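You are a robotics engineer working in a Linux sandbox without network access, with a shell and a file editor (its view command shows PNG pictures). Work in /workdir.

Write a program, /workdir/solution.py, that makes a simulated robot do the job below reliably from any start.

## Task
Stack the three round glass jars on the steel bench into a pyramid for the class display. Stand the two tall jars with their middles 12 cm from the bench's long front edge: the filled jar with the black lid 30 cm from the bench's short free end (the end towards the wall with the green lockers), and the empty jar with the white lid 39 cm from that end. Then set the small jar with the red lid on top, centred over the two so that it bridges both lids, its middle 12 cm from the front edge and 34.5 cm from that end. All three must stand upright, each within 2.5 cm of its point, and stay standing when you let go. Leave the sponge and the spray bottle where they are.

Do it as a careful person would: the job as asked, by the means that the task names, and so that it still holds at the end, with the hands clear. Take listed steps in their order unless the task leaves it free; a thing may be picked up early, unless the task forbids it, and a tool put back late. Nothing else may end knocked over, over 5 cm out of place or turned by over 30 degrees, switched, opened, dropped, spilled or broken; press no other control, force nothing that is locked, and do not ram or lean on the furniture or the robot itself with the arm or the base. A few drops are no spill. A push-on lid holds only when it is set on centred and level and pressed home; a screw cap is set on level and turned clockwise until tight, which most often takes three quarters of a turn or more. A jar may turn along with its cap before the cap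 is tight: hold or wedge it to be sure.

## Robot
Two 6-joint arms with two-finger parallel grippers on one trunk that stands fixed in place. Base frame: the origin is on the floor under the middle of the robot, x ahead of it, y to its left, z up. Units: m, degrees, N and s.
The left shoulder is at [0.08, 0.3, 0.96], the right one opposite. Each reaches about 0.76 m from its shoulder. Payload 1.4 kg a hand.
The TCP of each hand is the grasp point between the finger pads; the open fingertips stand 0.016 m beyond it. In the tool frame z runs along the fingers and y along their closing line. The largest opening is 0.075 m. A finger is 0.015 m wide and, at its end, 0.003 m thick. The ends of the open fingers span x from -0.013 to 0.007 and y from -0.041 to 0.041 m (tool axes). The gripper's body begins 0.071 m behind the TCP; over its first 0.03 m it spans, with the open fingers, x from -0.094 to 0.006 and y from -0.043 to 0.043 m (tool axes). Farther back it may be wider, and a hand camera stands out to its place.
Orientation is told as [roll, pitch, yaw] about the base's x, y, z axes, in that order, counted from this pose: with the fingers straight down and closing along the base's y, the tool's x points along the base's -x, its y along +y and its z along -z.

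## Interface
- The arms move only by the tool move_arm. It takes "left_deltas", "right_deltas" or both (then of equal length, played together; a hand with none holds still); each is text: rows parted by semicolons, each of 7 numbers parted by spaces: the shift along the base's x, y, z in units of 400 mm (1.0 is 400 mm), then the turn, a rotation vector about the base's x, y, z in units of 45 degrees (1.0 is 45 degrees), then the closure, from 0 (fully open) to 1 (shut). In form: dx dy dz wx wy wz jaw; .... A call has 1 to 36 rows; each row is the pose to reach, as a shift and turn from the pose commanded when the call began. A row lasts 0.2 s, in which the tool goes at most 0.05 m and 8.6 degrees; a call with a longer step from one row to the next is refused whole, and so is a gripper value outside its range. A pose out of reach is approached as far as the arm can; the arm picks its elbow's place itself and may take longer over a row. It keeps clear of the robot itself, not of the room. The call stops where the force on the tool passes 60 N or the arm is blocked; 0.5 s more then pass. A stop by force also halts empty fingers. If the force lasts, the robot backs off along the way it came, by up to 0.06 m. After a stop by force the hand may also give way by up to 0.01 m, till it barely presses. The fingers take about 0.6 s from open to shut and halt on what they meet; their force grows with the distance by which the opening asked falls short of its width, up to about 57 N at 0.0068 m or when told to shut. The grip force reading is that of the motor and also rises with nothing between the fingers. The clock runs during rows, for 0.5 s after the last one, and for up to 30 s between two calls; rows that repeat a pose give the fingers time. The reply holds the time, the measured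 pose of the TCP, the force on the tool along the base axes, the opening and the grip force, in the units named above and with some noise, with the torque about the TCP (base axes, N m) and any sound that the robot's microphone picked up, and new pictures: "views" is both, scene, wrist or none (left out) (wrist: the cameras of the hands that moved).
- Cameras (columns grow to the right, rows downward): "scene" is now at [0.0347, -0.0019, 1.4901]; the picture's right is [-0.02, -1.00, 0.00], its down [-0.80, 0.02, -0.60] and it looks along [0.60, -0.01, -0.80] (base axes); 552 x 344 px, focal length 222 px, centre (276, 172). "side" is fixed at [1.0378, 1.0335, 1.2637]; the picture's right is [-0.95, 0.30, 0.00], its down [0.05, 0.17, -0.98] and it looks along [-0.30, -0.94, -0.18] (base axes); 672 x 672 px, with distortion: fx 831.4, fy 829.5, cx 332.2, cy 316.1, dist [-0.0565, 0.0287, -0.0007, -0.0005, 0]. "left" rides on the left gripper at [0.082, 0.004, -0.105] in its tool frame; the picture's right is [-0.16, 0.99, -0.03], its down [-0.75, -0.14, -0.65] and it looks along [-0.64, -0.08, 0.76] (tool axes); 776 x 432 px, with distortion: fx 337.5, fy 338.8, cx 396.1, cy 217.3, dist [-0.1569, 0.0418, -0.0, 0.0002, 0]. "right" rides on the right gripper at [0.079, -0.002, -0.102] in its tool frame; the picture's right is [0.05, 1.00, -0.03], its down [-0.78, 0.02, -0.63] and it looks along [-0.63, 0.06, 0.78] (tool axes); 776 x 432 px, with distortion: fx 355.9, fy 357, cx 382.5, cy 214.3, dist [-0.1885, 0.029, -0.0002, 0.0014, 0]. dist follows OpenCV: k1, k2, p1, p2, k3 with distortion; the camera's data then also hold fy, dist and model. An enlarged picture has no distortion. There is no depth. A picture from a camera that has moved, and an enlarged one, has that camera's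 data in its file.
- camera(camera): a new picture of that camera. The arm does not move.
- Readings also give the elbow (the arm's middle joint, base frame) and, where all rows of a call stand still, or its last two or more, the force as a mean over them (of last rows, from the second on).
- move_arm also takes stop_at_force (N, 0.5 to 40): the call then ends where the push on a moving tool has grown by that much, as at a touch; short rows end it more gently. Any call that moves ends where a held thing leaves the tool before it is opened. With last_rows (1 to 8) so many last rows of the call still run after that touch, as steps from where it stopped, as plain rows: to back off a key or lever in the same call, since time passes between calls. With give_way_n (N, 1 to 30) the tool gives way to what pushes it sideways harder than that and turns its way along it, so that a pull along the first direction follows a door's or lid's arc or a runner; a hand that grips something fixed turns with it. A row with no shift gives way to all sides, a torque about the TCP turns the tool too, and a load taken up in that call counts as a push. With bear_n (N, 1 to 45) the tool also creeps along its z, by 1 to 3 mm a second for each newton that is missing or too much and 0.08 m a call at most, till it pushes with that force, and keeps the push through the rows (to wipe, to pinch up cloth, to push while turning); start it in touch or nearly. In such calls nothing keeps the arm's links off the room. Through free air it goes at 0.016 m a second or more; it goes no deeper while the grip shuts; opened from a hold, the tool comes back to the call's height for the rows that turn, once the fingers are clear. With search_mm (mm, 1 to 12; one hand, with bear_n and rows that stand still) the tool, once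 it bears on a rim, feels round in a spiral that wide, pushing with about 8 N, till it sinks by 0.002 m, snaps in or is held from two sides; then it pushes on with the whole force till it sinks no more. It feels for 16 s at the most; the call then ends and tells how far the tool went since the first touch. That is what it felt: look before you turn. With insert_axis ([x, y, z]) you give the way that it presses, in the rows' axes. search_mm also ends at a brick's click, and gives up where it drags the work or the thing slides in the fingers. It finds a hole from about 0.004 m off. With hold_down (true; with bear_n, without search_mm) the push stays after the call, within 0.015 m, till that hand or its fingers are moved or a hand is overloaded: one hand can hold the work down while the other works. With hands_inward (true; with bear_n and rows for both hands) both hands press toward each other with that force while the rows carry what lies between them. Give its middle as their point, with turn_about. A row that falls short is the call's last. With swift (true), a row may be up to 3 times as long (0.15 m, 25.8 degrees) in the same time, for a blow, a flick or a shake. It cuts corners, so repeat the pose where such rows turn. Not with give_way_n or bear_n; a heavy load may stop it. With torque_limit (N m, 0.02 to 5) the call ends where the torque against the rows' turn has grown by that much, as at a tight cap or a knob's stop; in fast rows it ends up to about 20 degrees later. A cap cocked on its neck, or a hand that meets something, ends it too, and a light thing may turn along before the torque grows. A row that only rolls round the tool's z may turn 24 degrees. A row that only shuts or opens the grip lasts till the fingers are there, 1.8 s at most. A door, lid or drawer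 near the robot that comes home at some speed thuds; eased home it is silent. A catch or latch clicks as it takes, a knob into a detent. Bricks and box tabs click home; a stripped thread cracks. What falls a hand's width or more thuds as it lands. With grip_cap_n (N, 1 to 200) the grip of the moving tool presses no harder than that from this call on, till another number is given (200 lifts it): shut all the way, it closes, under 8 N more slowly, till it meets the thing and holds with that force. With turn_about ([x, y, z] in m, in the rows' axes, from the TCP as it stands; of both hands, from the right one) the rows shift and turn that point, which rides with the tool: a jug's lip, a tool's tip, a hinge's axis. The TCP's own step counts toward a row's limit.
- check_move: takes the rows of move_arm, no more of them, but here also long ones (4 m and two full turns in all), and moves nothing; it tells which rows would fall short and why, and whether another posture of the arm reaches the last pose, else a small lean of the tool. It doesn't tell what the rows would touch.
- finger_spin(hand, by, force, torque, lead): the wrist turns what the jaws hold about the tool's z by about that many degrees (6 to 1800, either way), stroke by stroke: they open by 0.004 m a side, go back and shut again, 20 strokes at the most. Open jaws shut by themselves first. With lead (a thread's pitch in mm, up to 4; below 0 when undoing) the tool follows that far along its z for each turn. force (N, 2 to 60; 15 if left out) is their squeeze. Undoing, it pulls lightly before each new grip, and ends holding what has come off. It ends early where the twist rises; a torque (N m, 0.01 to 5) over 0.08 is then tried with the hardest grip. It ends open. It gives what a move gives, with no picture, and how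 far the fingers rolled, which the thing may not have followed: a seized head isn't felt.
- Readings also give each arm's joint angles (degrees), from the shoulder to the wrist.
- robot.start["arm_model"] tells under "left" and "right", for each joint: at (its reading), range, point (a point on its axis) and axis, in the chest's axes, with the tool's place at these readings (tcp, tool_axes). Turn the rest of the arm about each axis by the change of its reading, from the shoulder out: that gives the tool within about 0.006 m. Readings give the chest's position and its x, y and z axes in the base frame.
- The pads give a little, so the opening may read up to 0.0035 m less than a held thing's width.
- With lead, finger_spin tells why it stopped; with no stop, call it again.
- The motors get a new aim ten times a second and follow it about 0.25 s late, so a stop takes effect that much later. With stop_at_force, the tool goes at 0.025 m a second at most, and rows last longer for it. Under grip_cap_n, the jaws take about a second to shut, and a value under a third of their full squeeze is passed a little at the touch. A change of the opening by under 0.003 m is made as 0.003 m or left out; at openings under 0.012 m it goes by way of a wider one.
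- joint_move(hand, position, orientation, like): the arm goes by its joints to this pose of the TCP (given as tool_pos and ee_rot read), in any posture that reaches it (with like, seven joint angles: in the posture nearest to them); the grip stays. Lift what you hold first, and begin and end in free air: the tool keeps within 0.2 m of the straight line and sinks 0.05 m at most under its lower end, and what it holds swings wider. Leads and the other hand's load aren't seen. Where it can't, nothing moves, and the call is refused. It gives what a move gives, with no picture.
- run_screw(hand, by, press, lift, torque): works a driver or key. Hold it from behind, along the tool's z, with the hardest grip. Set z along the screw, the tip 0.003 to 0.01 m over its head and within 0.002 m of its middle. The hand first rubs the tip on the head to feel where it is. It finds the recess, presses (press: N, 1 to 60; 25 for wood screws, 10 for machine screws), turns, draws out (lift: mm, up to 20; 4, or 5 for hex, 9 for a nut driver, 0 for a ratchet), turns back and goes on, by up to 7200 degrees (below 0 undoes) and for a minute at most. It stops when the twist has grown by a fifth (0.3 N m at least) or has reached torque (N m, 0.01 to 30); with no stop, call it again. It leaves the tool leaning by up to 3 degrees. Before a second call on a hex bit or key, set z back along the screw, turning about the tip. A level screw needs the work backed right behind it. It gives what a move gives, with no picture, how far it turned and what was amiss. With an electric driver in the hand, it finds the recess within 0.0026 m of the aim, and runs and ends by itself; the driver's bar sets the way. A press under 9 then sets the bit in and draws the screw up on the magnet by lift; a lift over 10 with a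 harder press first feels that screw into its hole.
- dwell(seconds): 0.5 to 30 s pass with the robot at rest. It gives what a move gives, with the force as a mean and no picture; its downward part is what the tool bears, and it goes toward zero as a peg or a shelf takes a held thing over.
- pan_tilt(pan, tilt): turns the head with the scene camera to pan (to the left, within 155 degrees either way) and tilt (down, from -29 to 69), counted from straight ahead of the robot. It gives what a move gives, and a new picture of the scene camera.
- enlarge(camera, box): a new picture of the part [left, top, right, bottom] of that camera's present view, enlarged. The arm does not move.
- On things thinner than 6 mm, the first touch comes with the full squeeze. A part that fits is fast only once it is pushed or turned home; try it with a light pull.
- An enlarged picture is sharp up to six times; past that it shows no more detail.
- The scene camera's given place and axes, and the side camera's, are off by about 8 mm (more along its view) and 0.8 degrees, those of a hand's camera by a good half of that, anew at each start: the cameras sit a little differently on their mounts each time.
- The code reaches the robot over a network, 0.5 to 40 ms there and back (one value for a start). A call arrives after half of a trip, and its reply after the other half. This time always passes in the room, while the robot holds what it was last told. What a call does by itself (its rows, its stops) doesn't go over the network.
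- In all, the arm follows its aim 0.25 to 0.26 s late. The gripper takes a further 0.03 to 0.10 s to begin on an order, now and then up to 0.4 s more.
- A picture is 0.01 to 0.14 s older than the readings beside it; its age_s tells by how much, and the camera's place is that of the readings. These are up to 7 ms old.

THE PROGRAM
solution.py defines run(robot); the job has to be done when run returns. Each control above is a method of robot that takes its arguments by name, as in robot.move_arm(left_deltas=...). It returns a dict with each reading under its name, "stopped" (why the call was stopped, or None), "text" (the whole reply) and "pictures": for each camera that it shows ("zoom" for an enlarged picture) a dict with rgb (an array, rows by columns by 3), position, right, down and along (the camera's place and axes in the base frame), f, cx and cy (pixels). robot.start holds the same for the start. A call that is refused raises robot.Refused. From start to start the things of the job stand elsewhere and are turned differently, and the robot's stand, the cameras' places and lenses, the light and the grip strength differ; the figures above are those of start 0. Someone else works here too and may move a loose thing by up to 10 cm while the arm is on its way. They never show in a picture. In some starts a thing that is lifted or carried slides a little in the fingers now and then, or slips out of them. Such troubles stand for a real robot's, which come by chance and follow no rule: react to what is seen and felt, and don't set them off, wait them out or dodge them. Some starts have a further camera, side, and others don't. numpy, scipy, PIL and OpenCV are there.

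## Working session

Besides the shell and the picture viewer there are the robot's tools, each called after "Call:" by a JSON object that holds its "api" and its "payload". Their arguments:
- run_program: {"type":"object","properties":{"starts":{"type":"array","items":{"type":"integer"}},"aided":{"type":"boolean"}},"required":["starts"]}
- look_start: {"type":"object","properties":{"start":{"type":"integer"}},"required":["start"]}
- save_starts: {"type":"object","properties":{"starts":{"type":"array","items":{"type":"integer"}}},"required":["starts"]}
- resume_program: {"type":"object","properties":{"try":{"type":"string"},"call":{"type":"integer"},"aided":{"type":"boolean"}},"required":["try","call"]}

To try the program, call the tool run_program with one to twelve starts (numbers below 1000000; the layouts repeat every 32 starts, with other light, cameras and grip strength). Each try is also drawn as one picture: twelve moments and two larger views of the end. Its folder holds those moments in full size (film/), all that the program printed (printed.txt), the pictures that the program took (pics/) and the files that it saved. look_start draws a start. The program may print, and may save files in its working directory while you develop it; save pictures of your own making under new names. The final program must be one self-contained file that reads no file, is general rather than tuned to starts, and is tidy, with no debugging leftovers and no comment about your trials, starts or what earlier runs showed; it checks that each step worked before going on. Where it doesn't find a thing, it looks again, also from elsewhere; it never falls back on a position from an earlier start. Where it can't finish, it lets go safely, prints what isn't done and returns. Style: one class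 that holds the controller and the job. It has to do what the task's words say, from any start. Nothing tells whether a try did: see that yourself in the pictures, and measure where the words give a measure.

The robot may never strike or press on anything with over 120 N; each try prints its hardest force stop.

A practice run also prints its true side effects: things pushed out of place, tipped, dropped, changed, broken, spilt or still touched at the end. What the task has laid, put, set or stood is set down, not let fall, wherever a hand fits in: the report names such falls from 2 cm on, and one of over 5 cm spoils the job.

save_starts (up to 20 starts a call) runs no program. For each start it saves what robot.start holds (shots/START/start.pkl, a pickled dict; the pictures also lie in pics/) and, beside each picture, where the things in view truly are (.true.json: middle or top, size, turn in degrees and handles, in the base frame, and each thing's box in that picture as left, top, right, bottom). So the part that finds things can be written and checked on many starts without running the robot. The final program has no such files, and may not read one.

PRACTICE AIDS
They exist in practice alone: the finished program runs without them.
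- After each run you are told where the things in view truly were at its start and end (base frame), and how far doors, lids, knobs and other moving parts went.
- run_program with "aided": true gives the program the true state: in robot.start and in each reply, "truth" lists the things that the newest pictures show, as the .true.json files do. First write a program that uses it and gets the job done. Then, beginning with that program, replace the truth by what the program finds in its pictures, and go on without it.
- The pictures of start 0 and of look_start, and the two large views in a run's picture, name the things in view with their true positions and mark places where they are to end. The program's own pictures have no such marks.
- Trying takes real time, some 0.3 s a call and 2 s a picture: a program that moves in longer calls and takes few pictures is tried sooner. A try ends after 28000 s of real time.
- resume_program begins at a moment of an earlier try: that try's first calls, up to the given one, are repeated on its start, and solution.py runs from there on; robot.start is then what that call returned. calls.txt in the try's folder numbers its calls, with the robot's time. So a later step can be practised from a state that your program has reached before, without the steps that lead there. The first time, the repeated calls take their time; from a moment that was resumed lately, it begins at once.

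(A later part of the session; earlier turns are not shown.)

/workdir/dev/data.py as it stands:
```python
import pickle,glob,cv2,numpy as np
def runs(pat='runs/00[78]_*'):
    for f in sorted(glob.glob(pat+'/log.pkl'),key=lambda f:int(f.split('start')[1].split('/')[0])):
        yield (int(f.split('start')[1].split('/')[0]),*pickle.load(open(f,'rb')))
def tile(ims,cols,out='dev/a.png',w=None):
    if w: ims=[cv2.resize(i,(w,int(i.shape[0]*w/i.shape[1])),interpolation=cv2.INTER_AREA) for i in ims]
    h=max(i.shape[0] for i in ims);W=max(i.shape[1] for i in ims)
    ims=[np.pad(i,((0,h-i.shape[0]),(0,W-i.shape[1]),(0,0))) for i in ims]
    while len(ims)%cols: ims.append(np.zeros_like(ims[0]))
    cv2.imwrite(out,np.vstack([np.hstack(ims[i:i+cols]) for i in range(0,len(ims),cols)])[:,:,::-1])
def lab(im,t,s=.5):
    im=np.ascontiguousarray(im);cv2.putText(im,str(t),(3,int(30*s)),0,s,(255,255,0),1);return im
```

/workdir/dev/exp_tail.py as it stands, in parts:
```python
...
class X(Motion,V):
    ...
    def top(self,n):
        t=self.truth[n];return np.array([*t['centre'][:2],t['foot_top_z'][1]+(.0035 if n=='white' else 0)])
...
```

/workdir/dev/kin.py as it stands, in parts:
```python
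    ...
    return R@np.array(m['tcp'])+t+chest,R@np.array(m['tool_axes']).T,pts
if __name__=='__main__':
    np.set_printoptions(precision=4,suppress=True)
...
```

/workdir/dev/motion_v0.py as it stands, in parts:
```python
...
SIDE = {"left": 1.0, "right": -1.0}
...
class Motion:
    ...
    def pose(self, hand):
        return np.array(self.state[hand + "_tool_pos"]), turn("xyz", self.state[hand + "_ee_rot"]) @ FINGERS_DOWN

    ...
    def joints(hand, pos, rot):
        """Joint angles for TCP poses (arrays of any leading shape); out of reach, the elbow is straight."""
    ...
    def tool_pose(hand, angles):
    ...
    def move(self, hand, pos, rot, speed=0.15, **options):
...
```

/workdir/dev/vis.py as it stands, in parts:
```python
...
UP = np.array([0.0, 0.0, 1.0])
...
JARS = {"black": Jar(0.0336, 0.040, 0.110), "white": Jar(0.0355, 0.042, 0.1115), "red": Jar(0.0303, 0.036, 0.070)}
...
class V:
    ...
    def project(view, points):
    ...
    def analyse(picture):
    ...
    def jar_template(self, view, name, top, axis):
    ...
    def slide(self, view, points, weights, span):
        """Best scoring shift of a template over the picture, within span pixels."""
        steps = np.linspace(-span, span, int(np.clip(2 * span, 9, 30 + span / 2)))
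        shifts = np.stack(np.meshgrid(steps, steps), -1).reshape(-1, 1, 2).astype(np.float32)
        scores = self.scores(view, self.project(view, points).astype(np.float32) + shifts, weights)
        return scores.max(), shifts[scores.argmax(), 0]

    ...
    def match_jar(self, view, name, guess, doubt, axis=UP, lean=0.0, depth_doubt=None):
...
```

```bash
cd /workdir && sed -n 14,17p runs/010_start2/calls.txt | cut -c1-300; python3 - <<'E'
import pickle
T,L=pickle.load(open('runs/010_start2/log.pkl','rb'))
for t,d in L:
    if d.get('stopped'): print(d['text'][:1500]); print([k for k in d])
E
cat dev/fric.py | head -40
```

```text
14 24.4 s move_arm
15 25.3 s move_arm
16 26.4 s move_arm
17 27.8 s move_arm
t: 75.8
left_tool_pos: [0.4927, 0.1444, 0.9938]
left_ee_rot: [-1.2, -47.7, -18.9]
left_contact_force: [0.2, -0.8, 0.1]
left_torque: [0.01, 0.01, 0.05]
left_opening: 0.0
left_grip_force: 41.1
left_joint angles: [19.4, 9.0, 0.0, 102.2, 21.0, 89.2, 0.4]
left_elbow: [0.1179, 0.2799, 1.221]
right_tool_pos: [0.2388, -0.4193, 1.1182]
right_ee_rot: [0.4, -39.3, -25.1]
right_contact_force: [-0.1, -0.8, 0.3]
right_torque: [0.02, -0.04, -0.01]
right_opening: 0.075
right_grip_force: 0.1
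right_joint angles: [-38.3, -29.2, 0.0, 98.6, 72.1, 81.3, -10.3]
right_elbow: [-0.0251, -0.2319, 1.19]
left joints allow a turn about the tool's z of: [120.0, -120.0]
chest position: [-0.0, -0.0001, 0.9599]
chest axes: [[1.0, 0.0, 0.0], [0.0, 1.0, 0.0], [0.0, 0.0, 1.0]]
head pan, tilt: [0.1, 50.0]
stopped in row 3 (left hand): the held thing left the tool; the commanded pose is now the measured one
['stopped', 'text', 't', 'left_tool_pos', 'left_ee_rot', 'left_contact_force', 'left_torque', 'left_opening', 'left_grip_force', 'left_joint angles', 'left_elbow', 'right_tool_pos', 'right_ee_rot', 'right_contact_force', 'right_torque', 'right_opening', 'right_grip_force', 'right_joint angles', 'right_elbow', "left joints allow a turn about the tool's z of", 'chest position', 'chest axes', 'head pan, tilt', 'stopped in row 3 (left hand)', 'truth', 'pictures', 'aim', 'all']
import pickle,numpy as np,sys,cv2
from scipy.spatial.transform import Rotation as Rot
from scipy.optimize import least_squares
sys.path.insert(0,'dev');from kin import *
np.set_printoptions(precision=2,suppress=True,linewidth=200)
idx=[0,1,3,4,5,6]
def ik(m,p,R,q0):
    def f(x):
        q=np.zeros(7);q[idx]=x;a,B,_=fk(m,q)
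        return np.r_[(a-p),.2*Rot.from_matrix(B@R.T).as_rotvec()]
    return least_squares(f,np.array(q0)[idx],x_scale=1,xtol=1e-10,ftol=1e-12,gtol=1e-12).x
rows=[]
for run in sys.argv[1:]:
    L=pickle.load(open(run+'/log.pkl','rb'));S=L[0][1]
    for h in('right','left'):
        m=S['arm_model'][h];p=np.array(S[h+'_tool_pos'])+[0.002,0,0.014];R=rot_of(S[h+'_ee_rot']);C=[];M=[]
        LL=[d for _,d in L[1:] if d['cmd'][0]==h];lag=p+np.cumsum([d['cmd'][1] for d in LL],0)-[d[h+'_tool_pos'] for d in LL];p=p-(lag[1:-1].max(0)+lag[1:-1].min(0))/2
        for tag,d in L[1:]:
            if d['cmd'][0]!=h: continue
            p=p+d['cmd'][1];R=Rot.from_rotvec(d['cmd'][2],degrees=True).as_matrix()@R
            C.append(ik(m,p,R,d[h+'_joint angles']));M.append(ik(m,np.array(d[h+'_tool_pos']),rot_of(d[h+'_ee_rot']),d[h+'_joint angles']))
        C=np.array(C)[1:-1];M=np.array(M)[1:-1]
        ims=[]
        for k in range(4):
            im=np.full((260,260,3),255,np.uint8);cv2.line(im,(130,0),(130,260),(200,200,200));cv2.line(im,(0,130),(260,130),(200,200,200))
            for g in(-1,1): cv2.line(im,(0,130+100*g),(260,130+100*g),(230,230,230));cv2.line(im,(130+50*g,0),(130+50*g,260),(230,230,230))
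            e=C[:,k]-M[:,k];e0=(e.max()+e.min())/2
            for a,b in zip(C[1:,k]-M[:-1,k]-e0,e[1:]-e0): cv2.circle(im,(int(130+np.clip(a,-2.5,2.5)*50),int(130-b*100)),2,(0,0,200),-1)
            cv2.putText(im,f'{run[-6:]} {h} j{k} {e0:.2f}',(2,12),0,.4,(0,0,0));cv2.rectangle(im,(0,0),(259,259),(0,0,0));ims.append(im)
        rows.append(np.hstack(ims))
cv2.imwrite('dev/a.png',np.vstack(rows))
```

```bash
cd /workdir && cat > dev/ident.py <<'E'
import sys,glob,pickle;sys.path.insert(0,'dev')
from motion_v0 import *
np.set_printoptions(precision=2,suppress=True,linewidth=200)
def jac(h,q):
    p,R=Motion.tool_pose(h,q);J=[]
    for i in range(6):
        a,B=Motion.tool_pose(h,q+np.eye(6)[i]*.01);J.append(np.r_[a-p,Rotation.from_matrix(B@R.T).as_rotvec()]/np.radians(.01))
    return np.array(J).T
def replay(f):
    T,L=pickle.load(open(f,'rb'))
    class Fake:
        start=L[0][1]
        def move_arm(s,**k): s.row=np.array([v for a,v in k.items() if a.endswith('deltas')][0].split(';')[-1].split(),float);return dict(s.next)
    r=Fake();m=Motion(r);cmd={h:m.pose(h) for h in SIDE};out=[];seg={h:0 for h in SIDE}
    for t,d in L[1:]:
        if 'aim' not in d:
            continue
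        h=d['aim'][0]
        if t in('close','open'): m.state=d
        else:
            r.next=d;m.move(*d['aim'],speed=.15 if t=='move' and 'pictures' in d and not d['pictures'] else .04)
            cmd[h]=(cmd[h][0]+r.row[:3]*.4,Rotation.from_rotvec(r.row[3:6]*45,degrees=True).as_matrix()@cmd[h][1])
        if 'commanded pose is now' in d['text'] or d['stopped']: cmd[h]=m.pose(h);seg[h]+=1
        q=m.joints(h,*m.pose(h));out.append(dict(h=h,t=t,seg=seg[h],q=q,e=m.joints(h,*cmd[h])-q,dp=cmd[h][0]-m.pose(h)[0],tau=jac(h,q).T@np.r_[d[h+'_contact_force'],d[h+'_torque']],d=d,cmd=cmd[h]))
    return out
if __name__=='__main__':
    for o in replay('runs/010_start2/log.pkl'):
        if o['d']['t']<(50 if o['h']=='right' else 80): print(o['h'][0],o['t'][:5],o['seg'],o['q'].round().astype(int),o['e'],(o['dp']*1e3).round().astype(int),o['tau'].round(1))
E
python3 dev/ident.py
```

```text
l move 0 [ -1 -18 102  71   1  -1] [ 0.15 -0.17 -0.49  0.26  0.12  0.03] [0 1 3] [0.5 0.6 1.  0.3 0.3 0.1]
l move 0 [ 38 -30  98  71  -8  10] [ 0.52 -0.09 -0.26 -0.36 -0.73  0.38] [1 1 3] [-0.5  0.1  0.2  0.1 -0.4 -0.2]
r move 0 [ -1 -18 102  71   0  -1] [-0.06 -0.3  -0.74  0.33  0.08  0.12] [0 0 5] [-0.1  0.4  0.5  0.  -0.  -0. ]
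r move 0 [-38 -30  99  71   8 -10] [-0.56  0.07 -0.72 -0.26  0.52 -0.54] [ 1 -2  5] [0.4 0.2 0.5 0.3 0.3 0.2]
r move 0 [18  6 85 33  0  0] [ 0.21  0.97 -1.05 -0.42  0.48 -0.49] [5 4 1] [-0.4  1.1  2.9  2.1 -0.2 -0. ]
r look  0 [18 13 98 14  0  0] [-0.08  0.64  0.05  0.03  0.37 -0.41] [ 0  0 -6] [-0.1 -0.9 -1.7 -0.9 -0.   0. ]
r look  0 [16 21 93  9  4  2] [-0.14  0.65 -0.7  -0.4   0.18  0.46] [4 1 1] [ 0.1  0.1  1.6  1.2  0.  -0. ]
r look  0 [16 27 87 10  3  2] [-0.17  0.64 -0.54  0.36 -0.29  0.57] [ 2 -2 -3] [0.3 0.8 1.9 1.2 0.1 0. ]
r look  0 [16 28 85 10  3  3] [ 0.11  0.67 -0.74  0.63 -0.1   0.49] [ 1  1 -3] [ 0.1  0.5  2.   1.4  0.1 -0. ]
r look  0 [17 31 81 12  3  3] [ 0.22  0.8  -0.77  0.5  -0.31  0.53] [ 1  2 -4] [-0.1  0.9  2.   1.3  0.  -0.1]
r look  0 [17 35 75 14  3  3] [ 0.09  0.85 -0.83  0.54 -0.15  0.29] [ 1  1 -4] [ 0.2  0.1  1.7  1.4  0.1 -0.1]
r close 0 [17 35 75 14  3  3] [ 0.07  0.78 -0.7   0.38  0.03  0.16] [ 1  1 -4] [-0.1 -0.4  0.5  0.5 -0.  -0.1]
r move 0 [17 35 75 16  3  3] [-0.06 -0.92 -0.86 -0.15  0.5  -0.12] [ 2  2 16] [-0.5  2.3  2.1  1.  -0.2 -0. ]
r move 0 [17 35 74 17  3  3] [ 0.17 -1.24 -1.   -0.74 -0.02  0.25] [ 4  3 22] [-0.5  2.   2.4  1.3 -0.2 -0.1]
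r move 0 [17 35 73 19  3  3] [-0.1  -1.53 -1.33 -2.92  0.51 -0.12] [11  4 34] [0.2 3.  3.2 1.7 0.  0. ]
r move 0 [17 35 71 20  3  3] [ 0.15 -1.75 -1.42 -4.31 -0.19  0.24] [14  5 42] [-0.1  4.2  4.9  2.8 -0.  -0.1]
r move 0 [17 35 70 21  3  3] [-0.04 -2.   -2.14 -3.89 -0.14 -0.15] [14  3 49] [0.2 3.8 4.3 2.4 0.1 0.1]
r move 0 [17 34 66 23  2  3] [ 0.11 -1.92 -1.97 -3.81  0.16  0.31] [11  5 47] [-0.6  3.4  2.4  0.9 -0.2 -0.1]
r carry 0 [ 23   8 102  14  -2   6] [ 0.15 -2.4  -0.42 -5.26 -0.31  0.46] [11  5 40] [-0.2  1.1 -0.6 -0.7 -0.  -0.1]
r move 0 [ 22   8 105   9  -2   6] [-0.08 -0.99 -0.76 -3.77  0.17  0.27] [11  5 26] [ 0.2  0.5 -0.7 -0.5  0.   0. ]
r move 0 [ 23   8 107   7  -2   6] [ 0.09 -0.59  0.04 -3.58  0.2  -0.16] [ 8  5 16] [-0.1 -0.  -0.5 -0.2 -0.1  0. ]
r move 0 [ 22   8 108   6  -2   6] [-0.13 -0.09  0.04 -1.84 -0.41 -0.26] [6 0 6] [-0.  -0.7 -0.9 -0.3 -0.1 -0. ]
r move 0 [ 23   8 109   4  -1   6] [-0.05  0.63  0.07  0.11 -0.04 -0.12] [ 0 -1 -6] [ 0.3 -0.1  1.   0.8  0.   0. ]
r move 0 [ 23   9 109   4  -1   6] [-0.31  1.59  0.54  1.45 -0.74  0.25] [ -3  -6 -21] [ 0.4 -1.7 -1.3 -0.4  0.1 -0. ]
r move 0 [ 23   9 109   2  -1   6] [-0.53  2.12  1.23  3.24 -1.1  -0.32] [-10 -13 -36] [ 0.9 -3.  -2.5 -0.9  0.2  0.1]
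r move 0 [ 23  10 110   1  -1   6] [-0.8   2.84  1.88  5.33 -1.87 -0.41] [-18 -21 -52] [ 1.4 -4.1 -3.8 -1.5  0.4  0.1]
r move 0 [ 23  11 111  -3   0   7] [-1.26  2.91  2.47  9.36 -3.2  -1.17] [-30 -35 -68] [ 1.7 -3.8 -3.8 -1.8  0.5  0.2]
r move 0 [ 23  11 112  -3  -1   7] [-1.66  2.57  3.14 12.42 -4.59 -1.85] [-41 -47 -77] [ 2.1 -3.1 -2.9 -1.4  0.7  0.4]
r move 0 [ 22  11 110   2  -2   7] [-1.55  2.44  2.72 13.26 -4.56 -1.97] [-45 -47 -71] [ 2.1 -3.4 -4.4 -2.3  0.8  0.3]
r open 0 [ 21  12 112  14  -6   5] [-0.08  0.92  0.1   1.32 -0.82 -0.3 ] [ -5  -5 -10] [ 0.  -1.1 -0.9 -0.4  0.1  0.1]
r move 0 [ 23   3 115   9  -3   6] [ 0.02 -0.68  0.2  -0.56  0.66  0.16] [0 2 5] [-0.3 -0.3 -1.1 -0.6 -0.1 -0. ]
l move 0 [-20 -18 111  44   0   0] [-0.38  0.07 -0.42 -0.6  -0.15  0.08] [ 2 -4  4] [ 0.7  0.  -0.4 -0.3  0.4  0.2]
l look  0 [-20 -13 126  22   0   0] [-0.15  0.51  0.38 -0.8   0.38 -0.29] [ 1  0 -4] [ 0.4 -0.7 -0.9 -0.3  0.1  0.1]
l look  0 [-19  -1 123  14  -2   0] [ 0.29  0.23 -0.35 -0.59 -0.39  0.16] [4 0 2] [-0.   0.8  2.4  1.5  0.  -0. ]
l look  0 [-19   6 119  12  -2   0] [ 0.27  0.54 -0.79 -0.36 -0.37 -0.22] [ 5 -1  2] [-0.3  0.4  1.4  1.  -0.1  0. ]
l look  0 [-19   7 117  12  -2   0] [-0.23  0.58 -0.68  0.5   0.55 -0.28] [ 1 -1 -1] [-0.2  0.3  1.3  0.8 -0.1 -0. ]
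l look  0 [-19   9 114  13  -1   0] [-0.21  0.52 -0.76  0.66  0.26 -0.32] [ 1 -1  0] [0.2 0.6 2.1 1.3 0.  0. ]
l look  0 [-20  13 110  14  -1   0] [-0.08  0.61 -0.49  0.27 -0.31 -0.3 ] [ 0 -2 -2] [0.2 0.5 1.5 0.9 0.1 0.1]
l close 0 [-20  13 110  14  -1   0] [-0.08  0.37 -0.25  0.26 -0.32 -0.3 ] [-1 -2 -2] [ 0.5 -0.   0.7  0.5  0.3  0.1]
l move 0 [-19  13 109  16  -1   0] [-0.14 -1.33 -0.52 -0.34 -0.32 -0.12] [ 3 -3 14] [ 0.   0.7 -0.6 -0.8  0.   0.1]
l move 0 [-19  12 109  18  -1   0] [-0.29 -1.59 -0.96 -1.   -0.09  0.16] [ 7 -5 20] [0.3 1.7 1.8 0.6 0.1 0. ]
l move 0 [-20  12 108  19  -1   0] [-0.21 -1.72 -1.34 -3.1   0.19 -0.3 ] [16 -7 29] [ 0.2  1.9  0.5 -0.3  0.   0. ]
l move 0 [-19  12 107  18  -1   0] [-0.06 -1.72 -1.73 -3.1  -0.23 -0.17] [17 -7 33] [-0.3  2.1  1.5  0.5 -0.1 -0. ]
l move 0 [-20  11 105  21  -1   0] [-0.26 -1.95 -1.82 -2.51  0.39  0.12] [15 -6 33] [ 0.2  2.7  2.3  0.7  0.1 -0. ]
l move 1 [-19   9 102  21  -1   0] [0. 0. 0. 0. 0. 0.] [0 0 0] [-0.3 -0.  -0.1 -0.1 -0.1 -0.1]
l carry 1 [ -4   1 112  23 -12  11] [ 0.23 -0.49  0.41  0.3  -0.33  0.47] [-3  1  0] [-0.3 -0.3 -0.8 -0.5 -0.1 -0.1]
l move 1 [ -4   2 115  21 -12  12] [ 0.01  0.68  0.25 -0.29  0.3   0.24] [ 0  1 -6] [ 0.1 -0.1  0.5  0.4 -0.  -0. ]
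```

```bash
cd /workdir && cat > dev/t0.py <<'E'
import sys;sys.path.insert(0,'dev')
from data import *
ims=[]
for s,T,L in runs('runs/010_*'):
    for t,d in L:
        if t=='close' and d[d['aim'][0]+'_opening']>.03:
            h=d['aim'][0];ims+= [lab(d['pictures']['scene']['rgb'],s),cv2.resize(d['pictures'][h]['rgb'][::-1,::-1],(552,307))]
tile(ims[::2]+ims[1::2],4,w=440)
E
python3 dev/t0.py
```

```text
(no output)
```

View /workdir/dev/a.png

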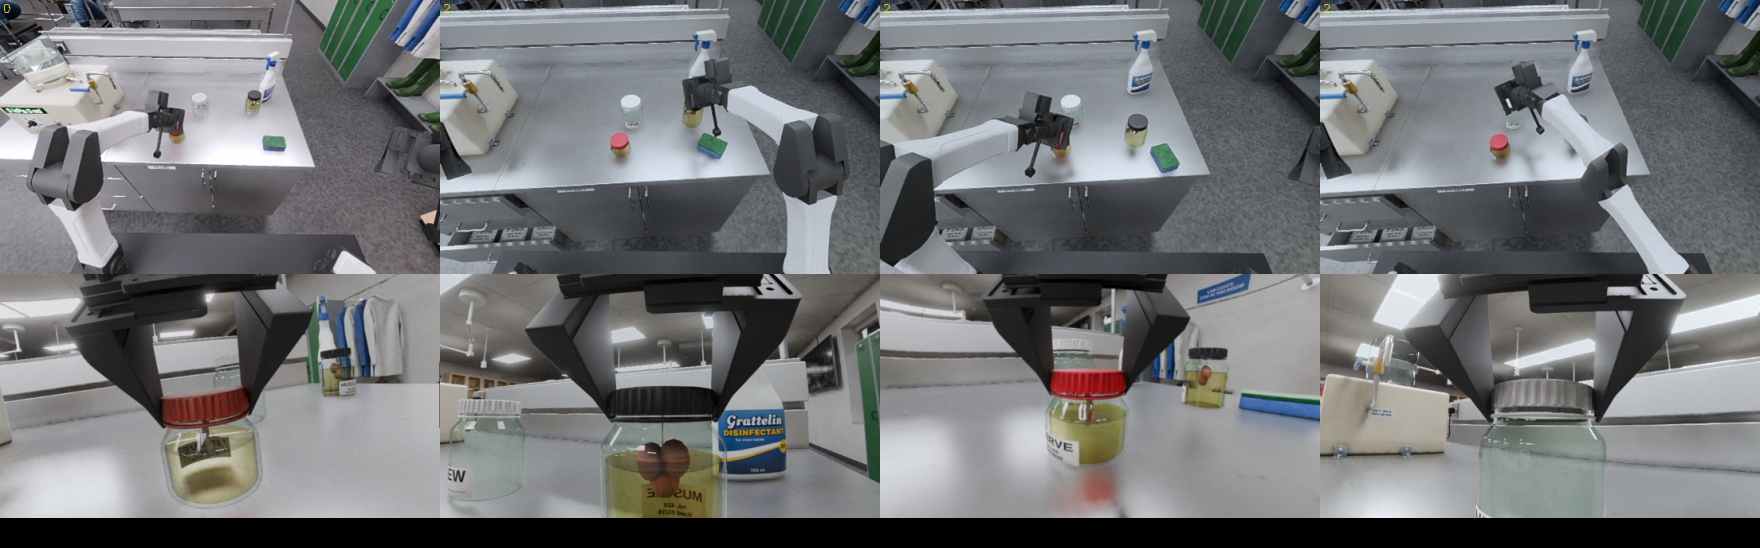

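```bash
cd /workdir && cat > dev/t_scene.py <<'E'
import sys,time;sys.path.insert(0,'dev')
from data import *;from vis import *
np.set_printoptions(precision=1,suppress=True,linewidth=200)
v=V()
def on_level(view,px,z):
    ray=np.array(view['along'])+((np.asarray(px)+.5-[view['cx'],view['cy']])/view['f'])@np.array([view['right'],view['down']])
    return view['position']+ray*((z-view['position'][2])/ray[...,2:])
def scan(view,name,z):
    out=[];h,w=view['rgb'].shape[:2];span=20
    for u in np.arange(span,w,2*span):
        for r in np.arange(span,h,2*span):
            P=on_level(view,[u,r],z)
            if not(.2<P[0]<1 and abs(P[1])<.7): continue
            s,sh=v.slide(view,*v.jar_template(view,name,P,UP),span);out.append((s,on_level(view,sh+[u,r],z)))
    return sorted(out,key=lambda c:-c[0])
ims=[];E=[]
for s,T,L in runs():
    D=dict(L);line=f'{s:2d}';t0=time.time();ss=[]
    for tag in('scene','wide'):
        c=v.analyse(list(D[tag]['pictures'].values())[0]);line+=' |'
        for n in JARS:
            t=[t for t in D['scene']['truth'] if (t['name']=='screw-top jar' if n=='white' else t['name']=='specimen jar' and (t['size'][2]>.085)==(n=='black'))][0]
            P=np.array([*t['centre'][:2],t['foot_top_z'][1]])
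            C=scan(c,n,.885+JARS[n].height);good=[k for k in C if np.linalg.norm((k[1]-P)[:2])<.065];bad=[k for k in C if np.linalg.norm((k[1]-P)[:2])>=.065]
            line+=f' {n[0]} {good[0][0]:.2f}/{bad[0][0]:.2f}'
            if tag=='wide':
                z=v.analyse(D['zoom '+n]['pictures']['zoom']);r=v.match_jar(z,n,good[0][1],.012,depth_doubt=.08)
                sc=z['position'][2]/(z['position'][2]-r.top[2]+.885+JARS[n].height);ss.append(sc);line+=f'[{r.score:.2f} {sc:.3f}]'
                im=z['rgb'].copy()
                for u in v.project(z,v.jar_template(z,n,r.top,r.axis)[0][:-24])[::2]: cv2.circle(im,(int(u[0]+.5),int(u[1]+.5)),0,(255,0,0),-1)
                u=v.project(z,r.top)
                if n=='white': ims.append((r.score,lab(cv2.getRectSubPix(im,(230,290),(u[0],u[1]+80)),s)))
    st=T['fluid worktop']['size'][0]/.9;E.append([np.median(ss),st,(1.495-T['black']['foot_top_z'][1])])
    print(line,'true %.3f'%st,'%.0fs'%(time.time()-t0))
E=np.array(E);np.set_printoptions(precision=4);print(E.mean(0),E.std(0),np.polyfit(E[:,0]-1,E[:,1]-1,1),np.polyfit(E[:,0]-1,E[:,2],1),np.corrcoef(E.T)[0])
tile([i for _,i in sorted(ims,key=lambda x:x[0])[:7]],7)
E
python3 dev/t_scene.py
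```

```text
 0 | b 0.54/0.42 w 0.31/0.25 r 0.64/0.55 | b 0.86/0.49[0.75 0.982] w 0.50/0.23[0.64 0.980] r 0.65/0.38[0.74 0.982] true 0.982 5s
 1 | b 0.66/0.31 w 0.30/0.28 r 0.67/0.41 | b 0.63/0.26[0.63 1.022] w 0.31/0.31[0.58 1.018] r 0.84/0.28[0.73 1.022] true 1.017 5s
 2 | b 0.68/0.55 w 0.48/0.24 r 0.71/0.36 | b 0.75/0.54[0.69 1.001] w 0.53/0.21[0.58 0.997] r 0.71/0.33[0.66 1.000] true 1.000 5s
 3 | b 0.74/0.52 w 0.45/0.22 r 0.79/0.39 | b 0.75/0.54[0.71 1.007] w 0.51/0.22[0.60 1.002] r 0.81/0.32[0.71 1.007] true 1.000 5s
 4 | b 0.65/0.47 w 0.39/0.18 r 0.74/0.40 | b 0.68/0.34[0.66 1.004] w 0.54/0.20[0.60 1.005] r 0.77/0.37[0.74 1.001] true 1.000 5s
 5 | b 0.73/0.49 w 0.54/0.32 r 0.85/0.37 | b 0.57/0.36[0.70 1.023] w 0.61/0.22[0.57 1.018] r 0.74/0.29[0.72 1.019] true 1.000 5s
 6 | b 0.59/0.54 w 0.49/0.22 r 0.68/0.31 | b 0.73/0.52[0.60 1.003] w 0.53/0.23[0.58 1.002] r 0.78/0.30[0.68 1.007] true 1.017 5s
 7 | b 0.77/0.53 w 0.45/0.27 r 0.69/0.41 | b 0.81/0.26[0.72 1.004] w 0.41/0.20[0.60 1.003] r 0.83/0.38[0.71 1.007] true 1.000 5s
 8 | b 0.74/0.52 w 0.50/0.25 r 0.61/0.45 | b 0.74/0.26[0.68 1.009] w 0.43/0.25[0.60 1.006] r 0.85/0.28[0.71 1.009] true 1.000 5s
 9 | b 0.79/0.27 w 0.41/0.26 r 0.66/0.29 | b 0.82/0.26[0.69 1.004] w 0.43/0.23[0.60 1.003] r 0.79/0.29[0.68 1.006] true 1.000 5s
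10 | b 0.78/0.27 w 0.36/0.20 r 0.65/0.26 | b 0.86/0.28[0.68 1.022] w 0.44/0.20[0.56 1.020] r 0.84/0.28[0.74 1.023] true 1.017 5s
11 | b 0.83/0.26 w 0.39/0.24 r 0.45/0.33 | b 0.72/0.30[0.66 1.033] w 0.51/0.22[0.60 1.028] r 0.49/0.31[0.70 1.029] true 1.020 5s
12 | b 0.67/0.56 w 0.48/0.21 r 0.62/0.41 | b 0.67/0.56[0.67 0.994] w 0.38/0.23[0.59 0.991] r 0.81/0.39[0.71 0.994] true 1.000 5s
13 | b 0.75/0.38 w 0.46/0.24 r 0.70/0.45 | b 0.89/0.47[0.75 0.989] w 0.56/0.24[0.63 0.989] r 0.76/0.30[0.74 0.988] true 1.000 5s
14 | b 0.83/0.53 w 0.40/0.24 r 0.58/0.58 | b 0.87/0.50[0.76 0.987] w 0.37/0.24[0.62 0.984] r 0.81/0.42[0.71 0.986] true 1.000 5s
15 | b 0.52/0.41 w 0.29/0.22 r 0.74/0.51 | b 0.82/0.43[0.69 0.985] w 0.53/0.22[0.58 0.983] r 0.76/0.39[0.68 0.984] true 0.982 5s
16 | b 0.75/0.53 w 0.54/0.25 r 0.77/0.36 | b 0.81/0.49[0.67 1.005] w 0.48/0.18[0.62 1.007] r 0.87/0.32[0.77 1.006] true 1.000 5s
17 | b 0.68/0.48 w 0.42/0.25 r 0.60/0.43 | b 0.68/0.53[0.69 0.993] w 0.32/0.21[0.56 0.991] r 0.75/0.41[0.68 0.994] true 1.000 5s
[1.0031 1.0019 0.5019] [0.0133 0.01   0.0117] [0.5793 0.0001] [-0.7534  0.5043] [ 1.      0.7721 -0.8607]
```

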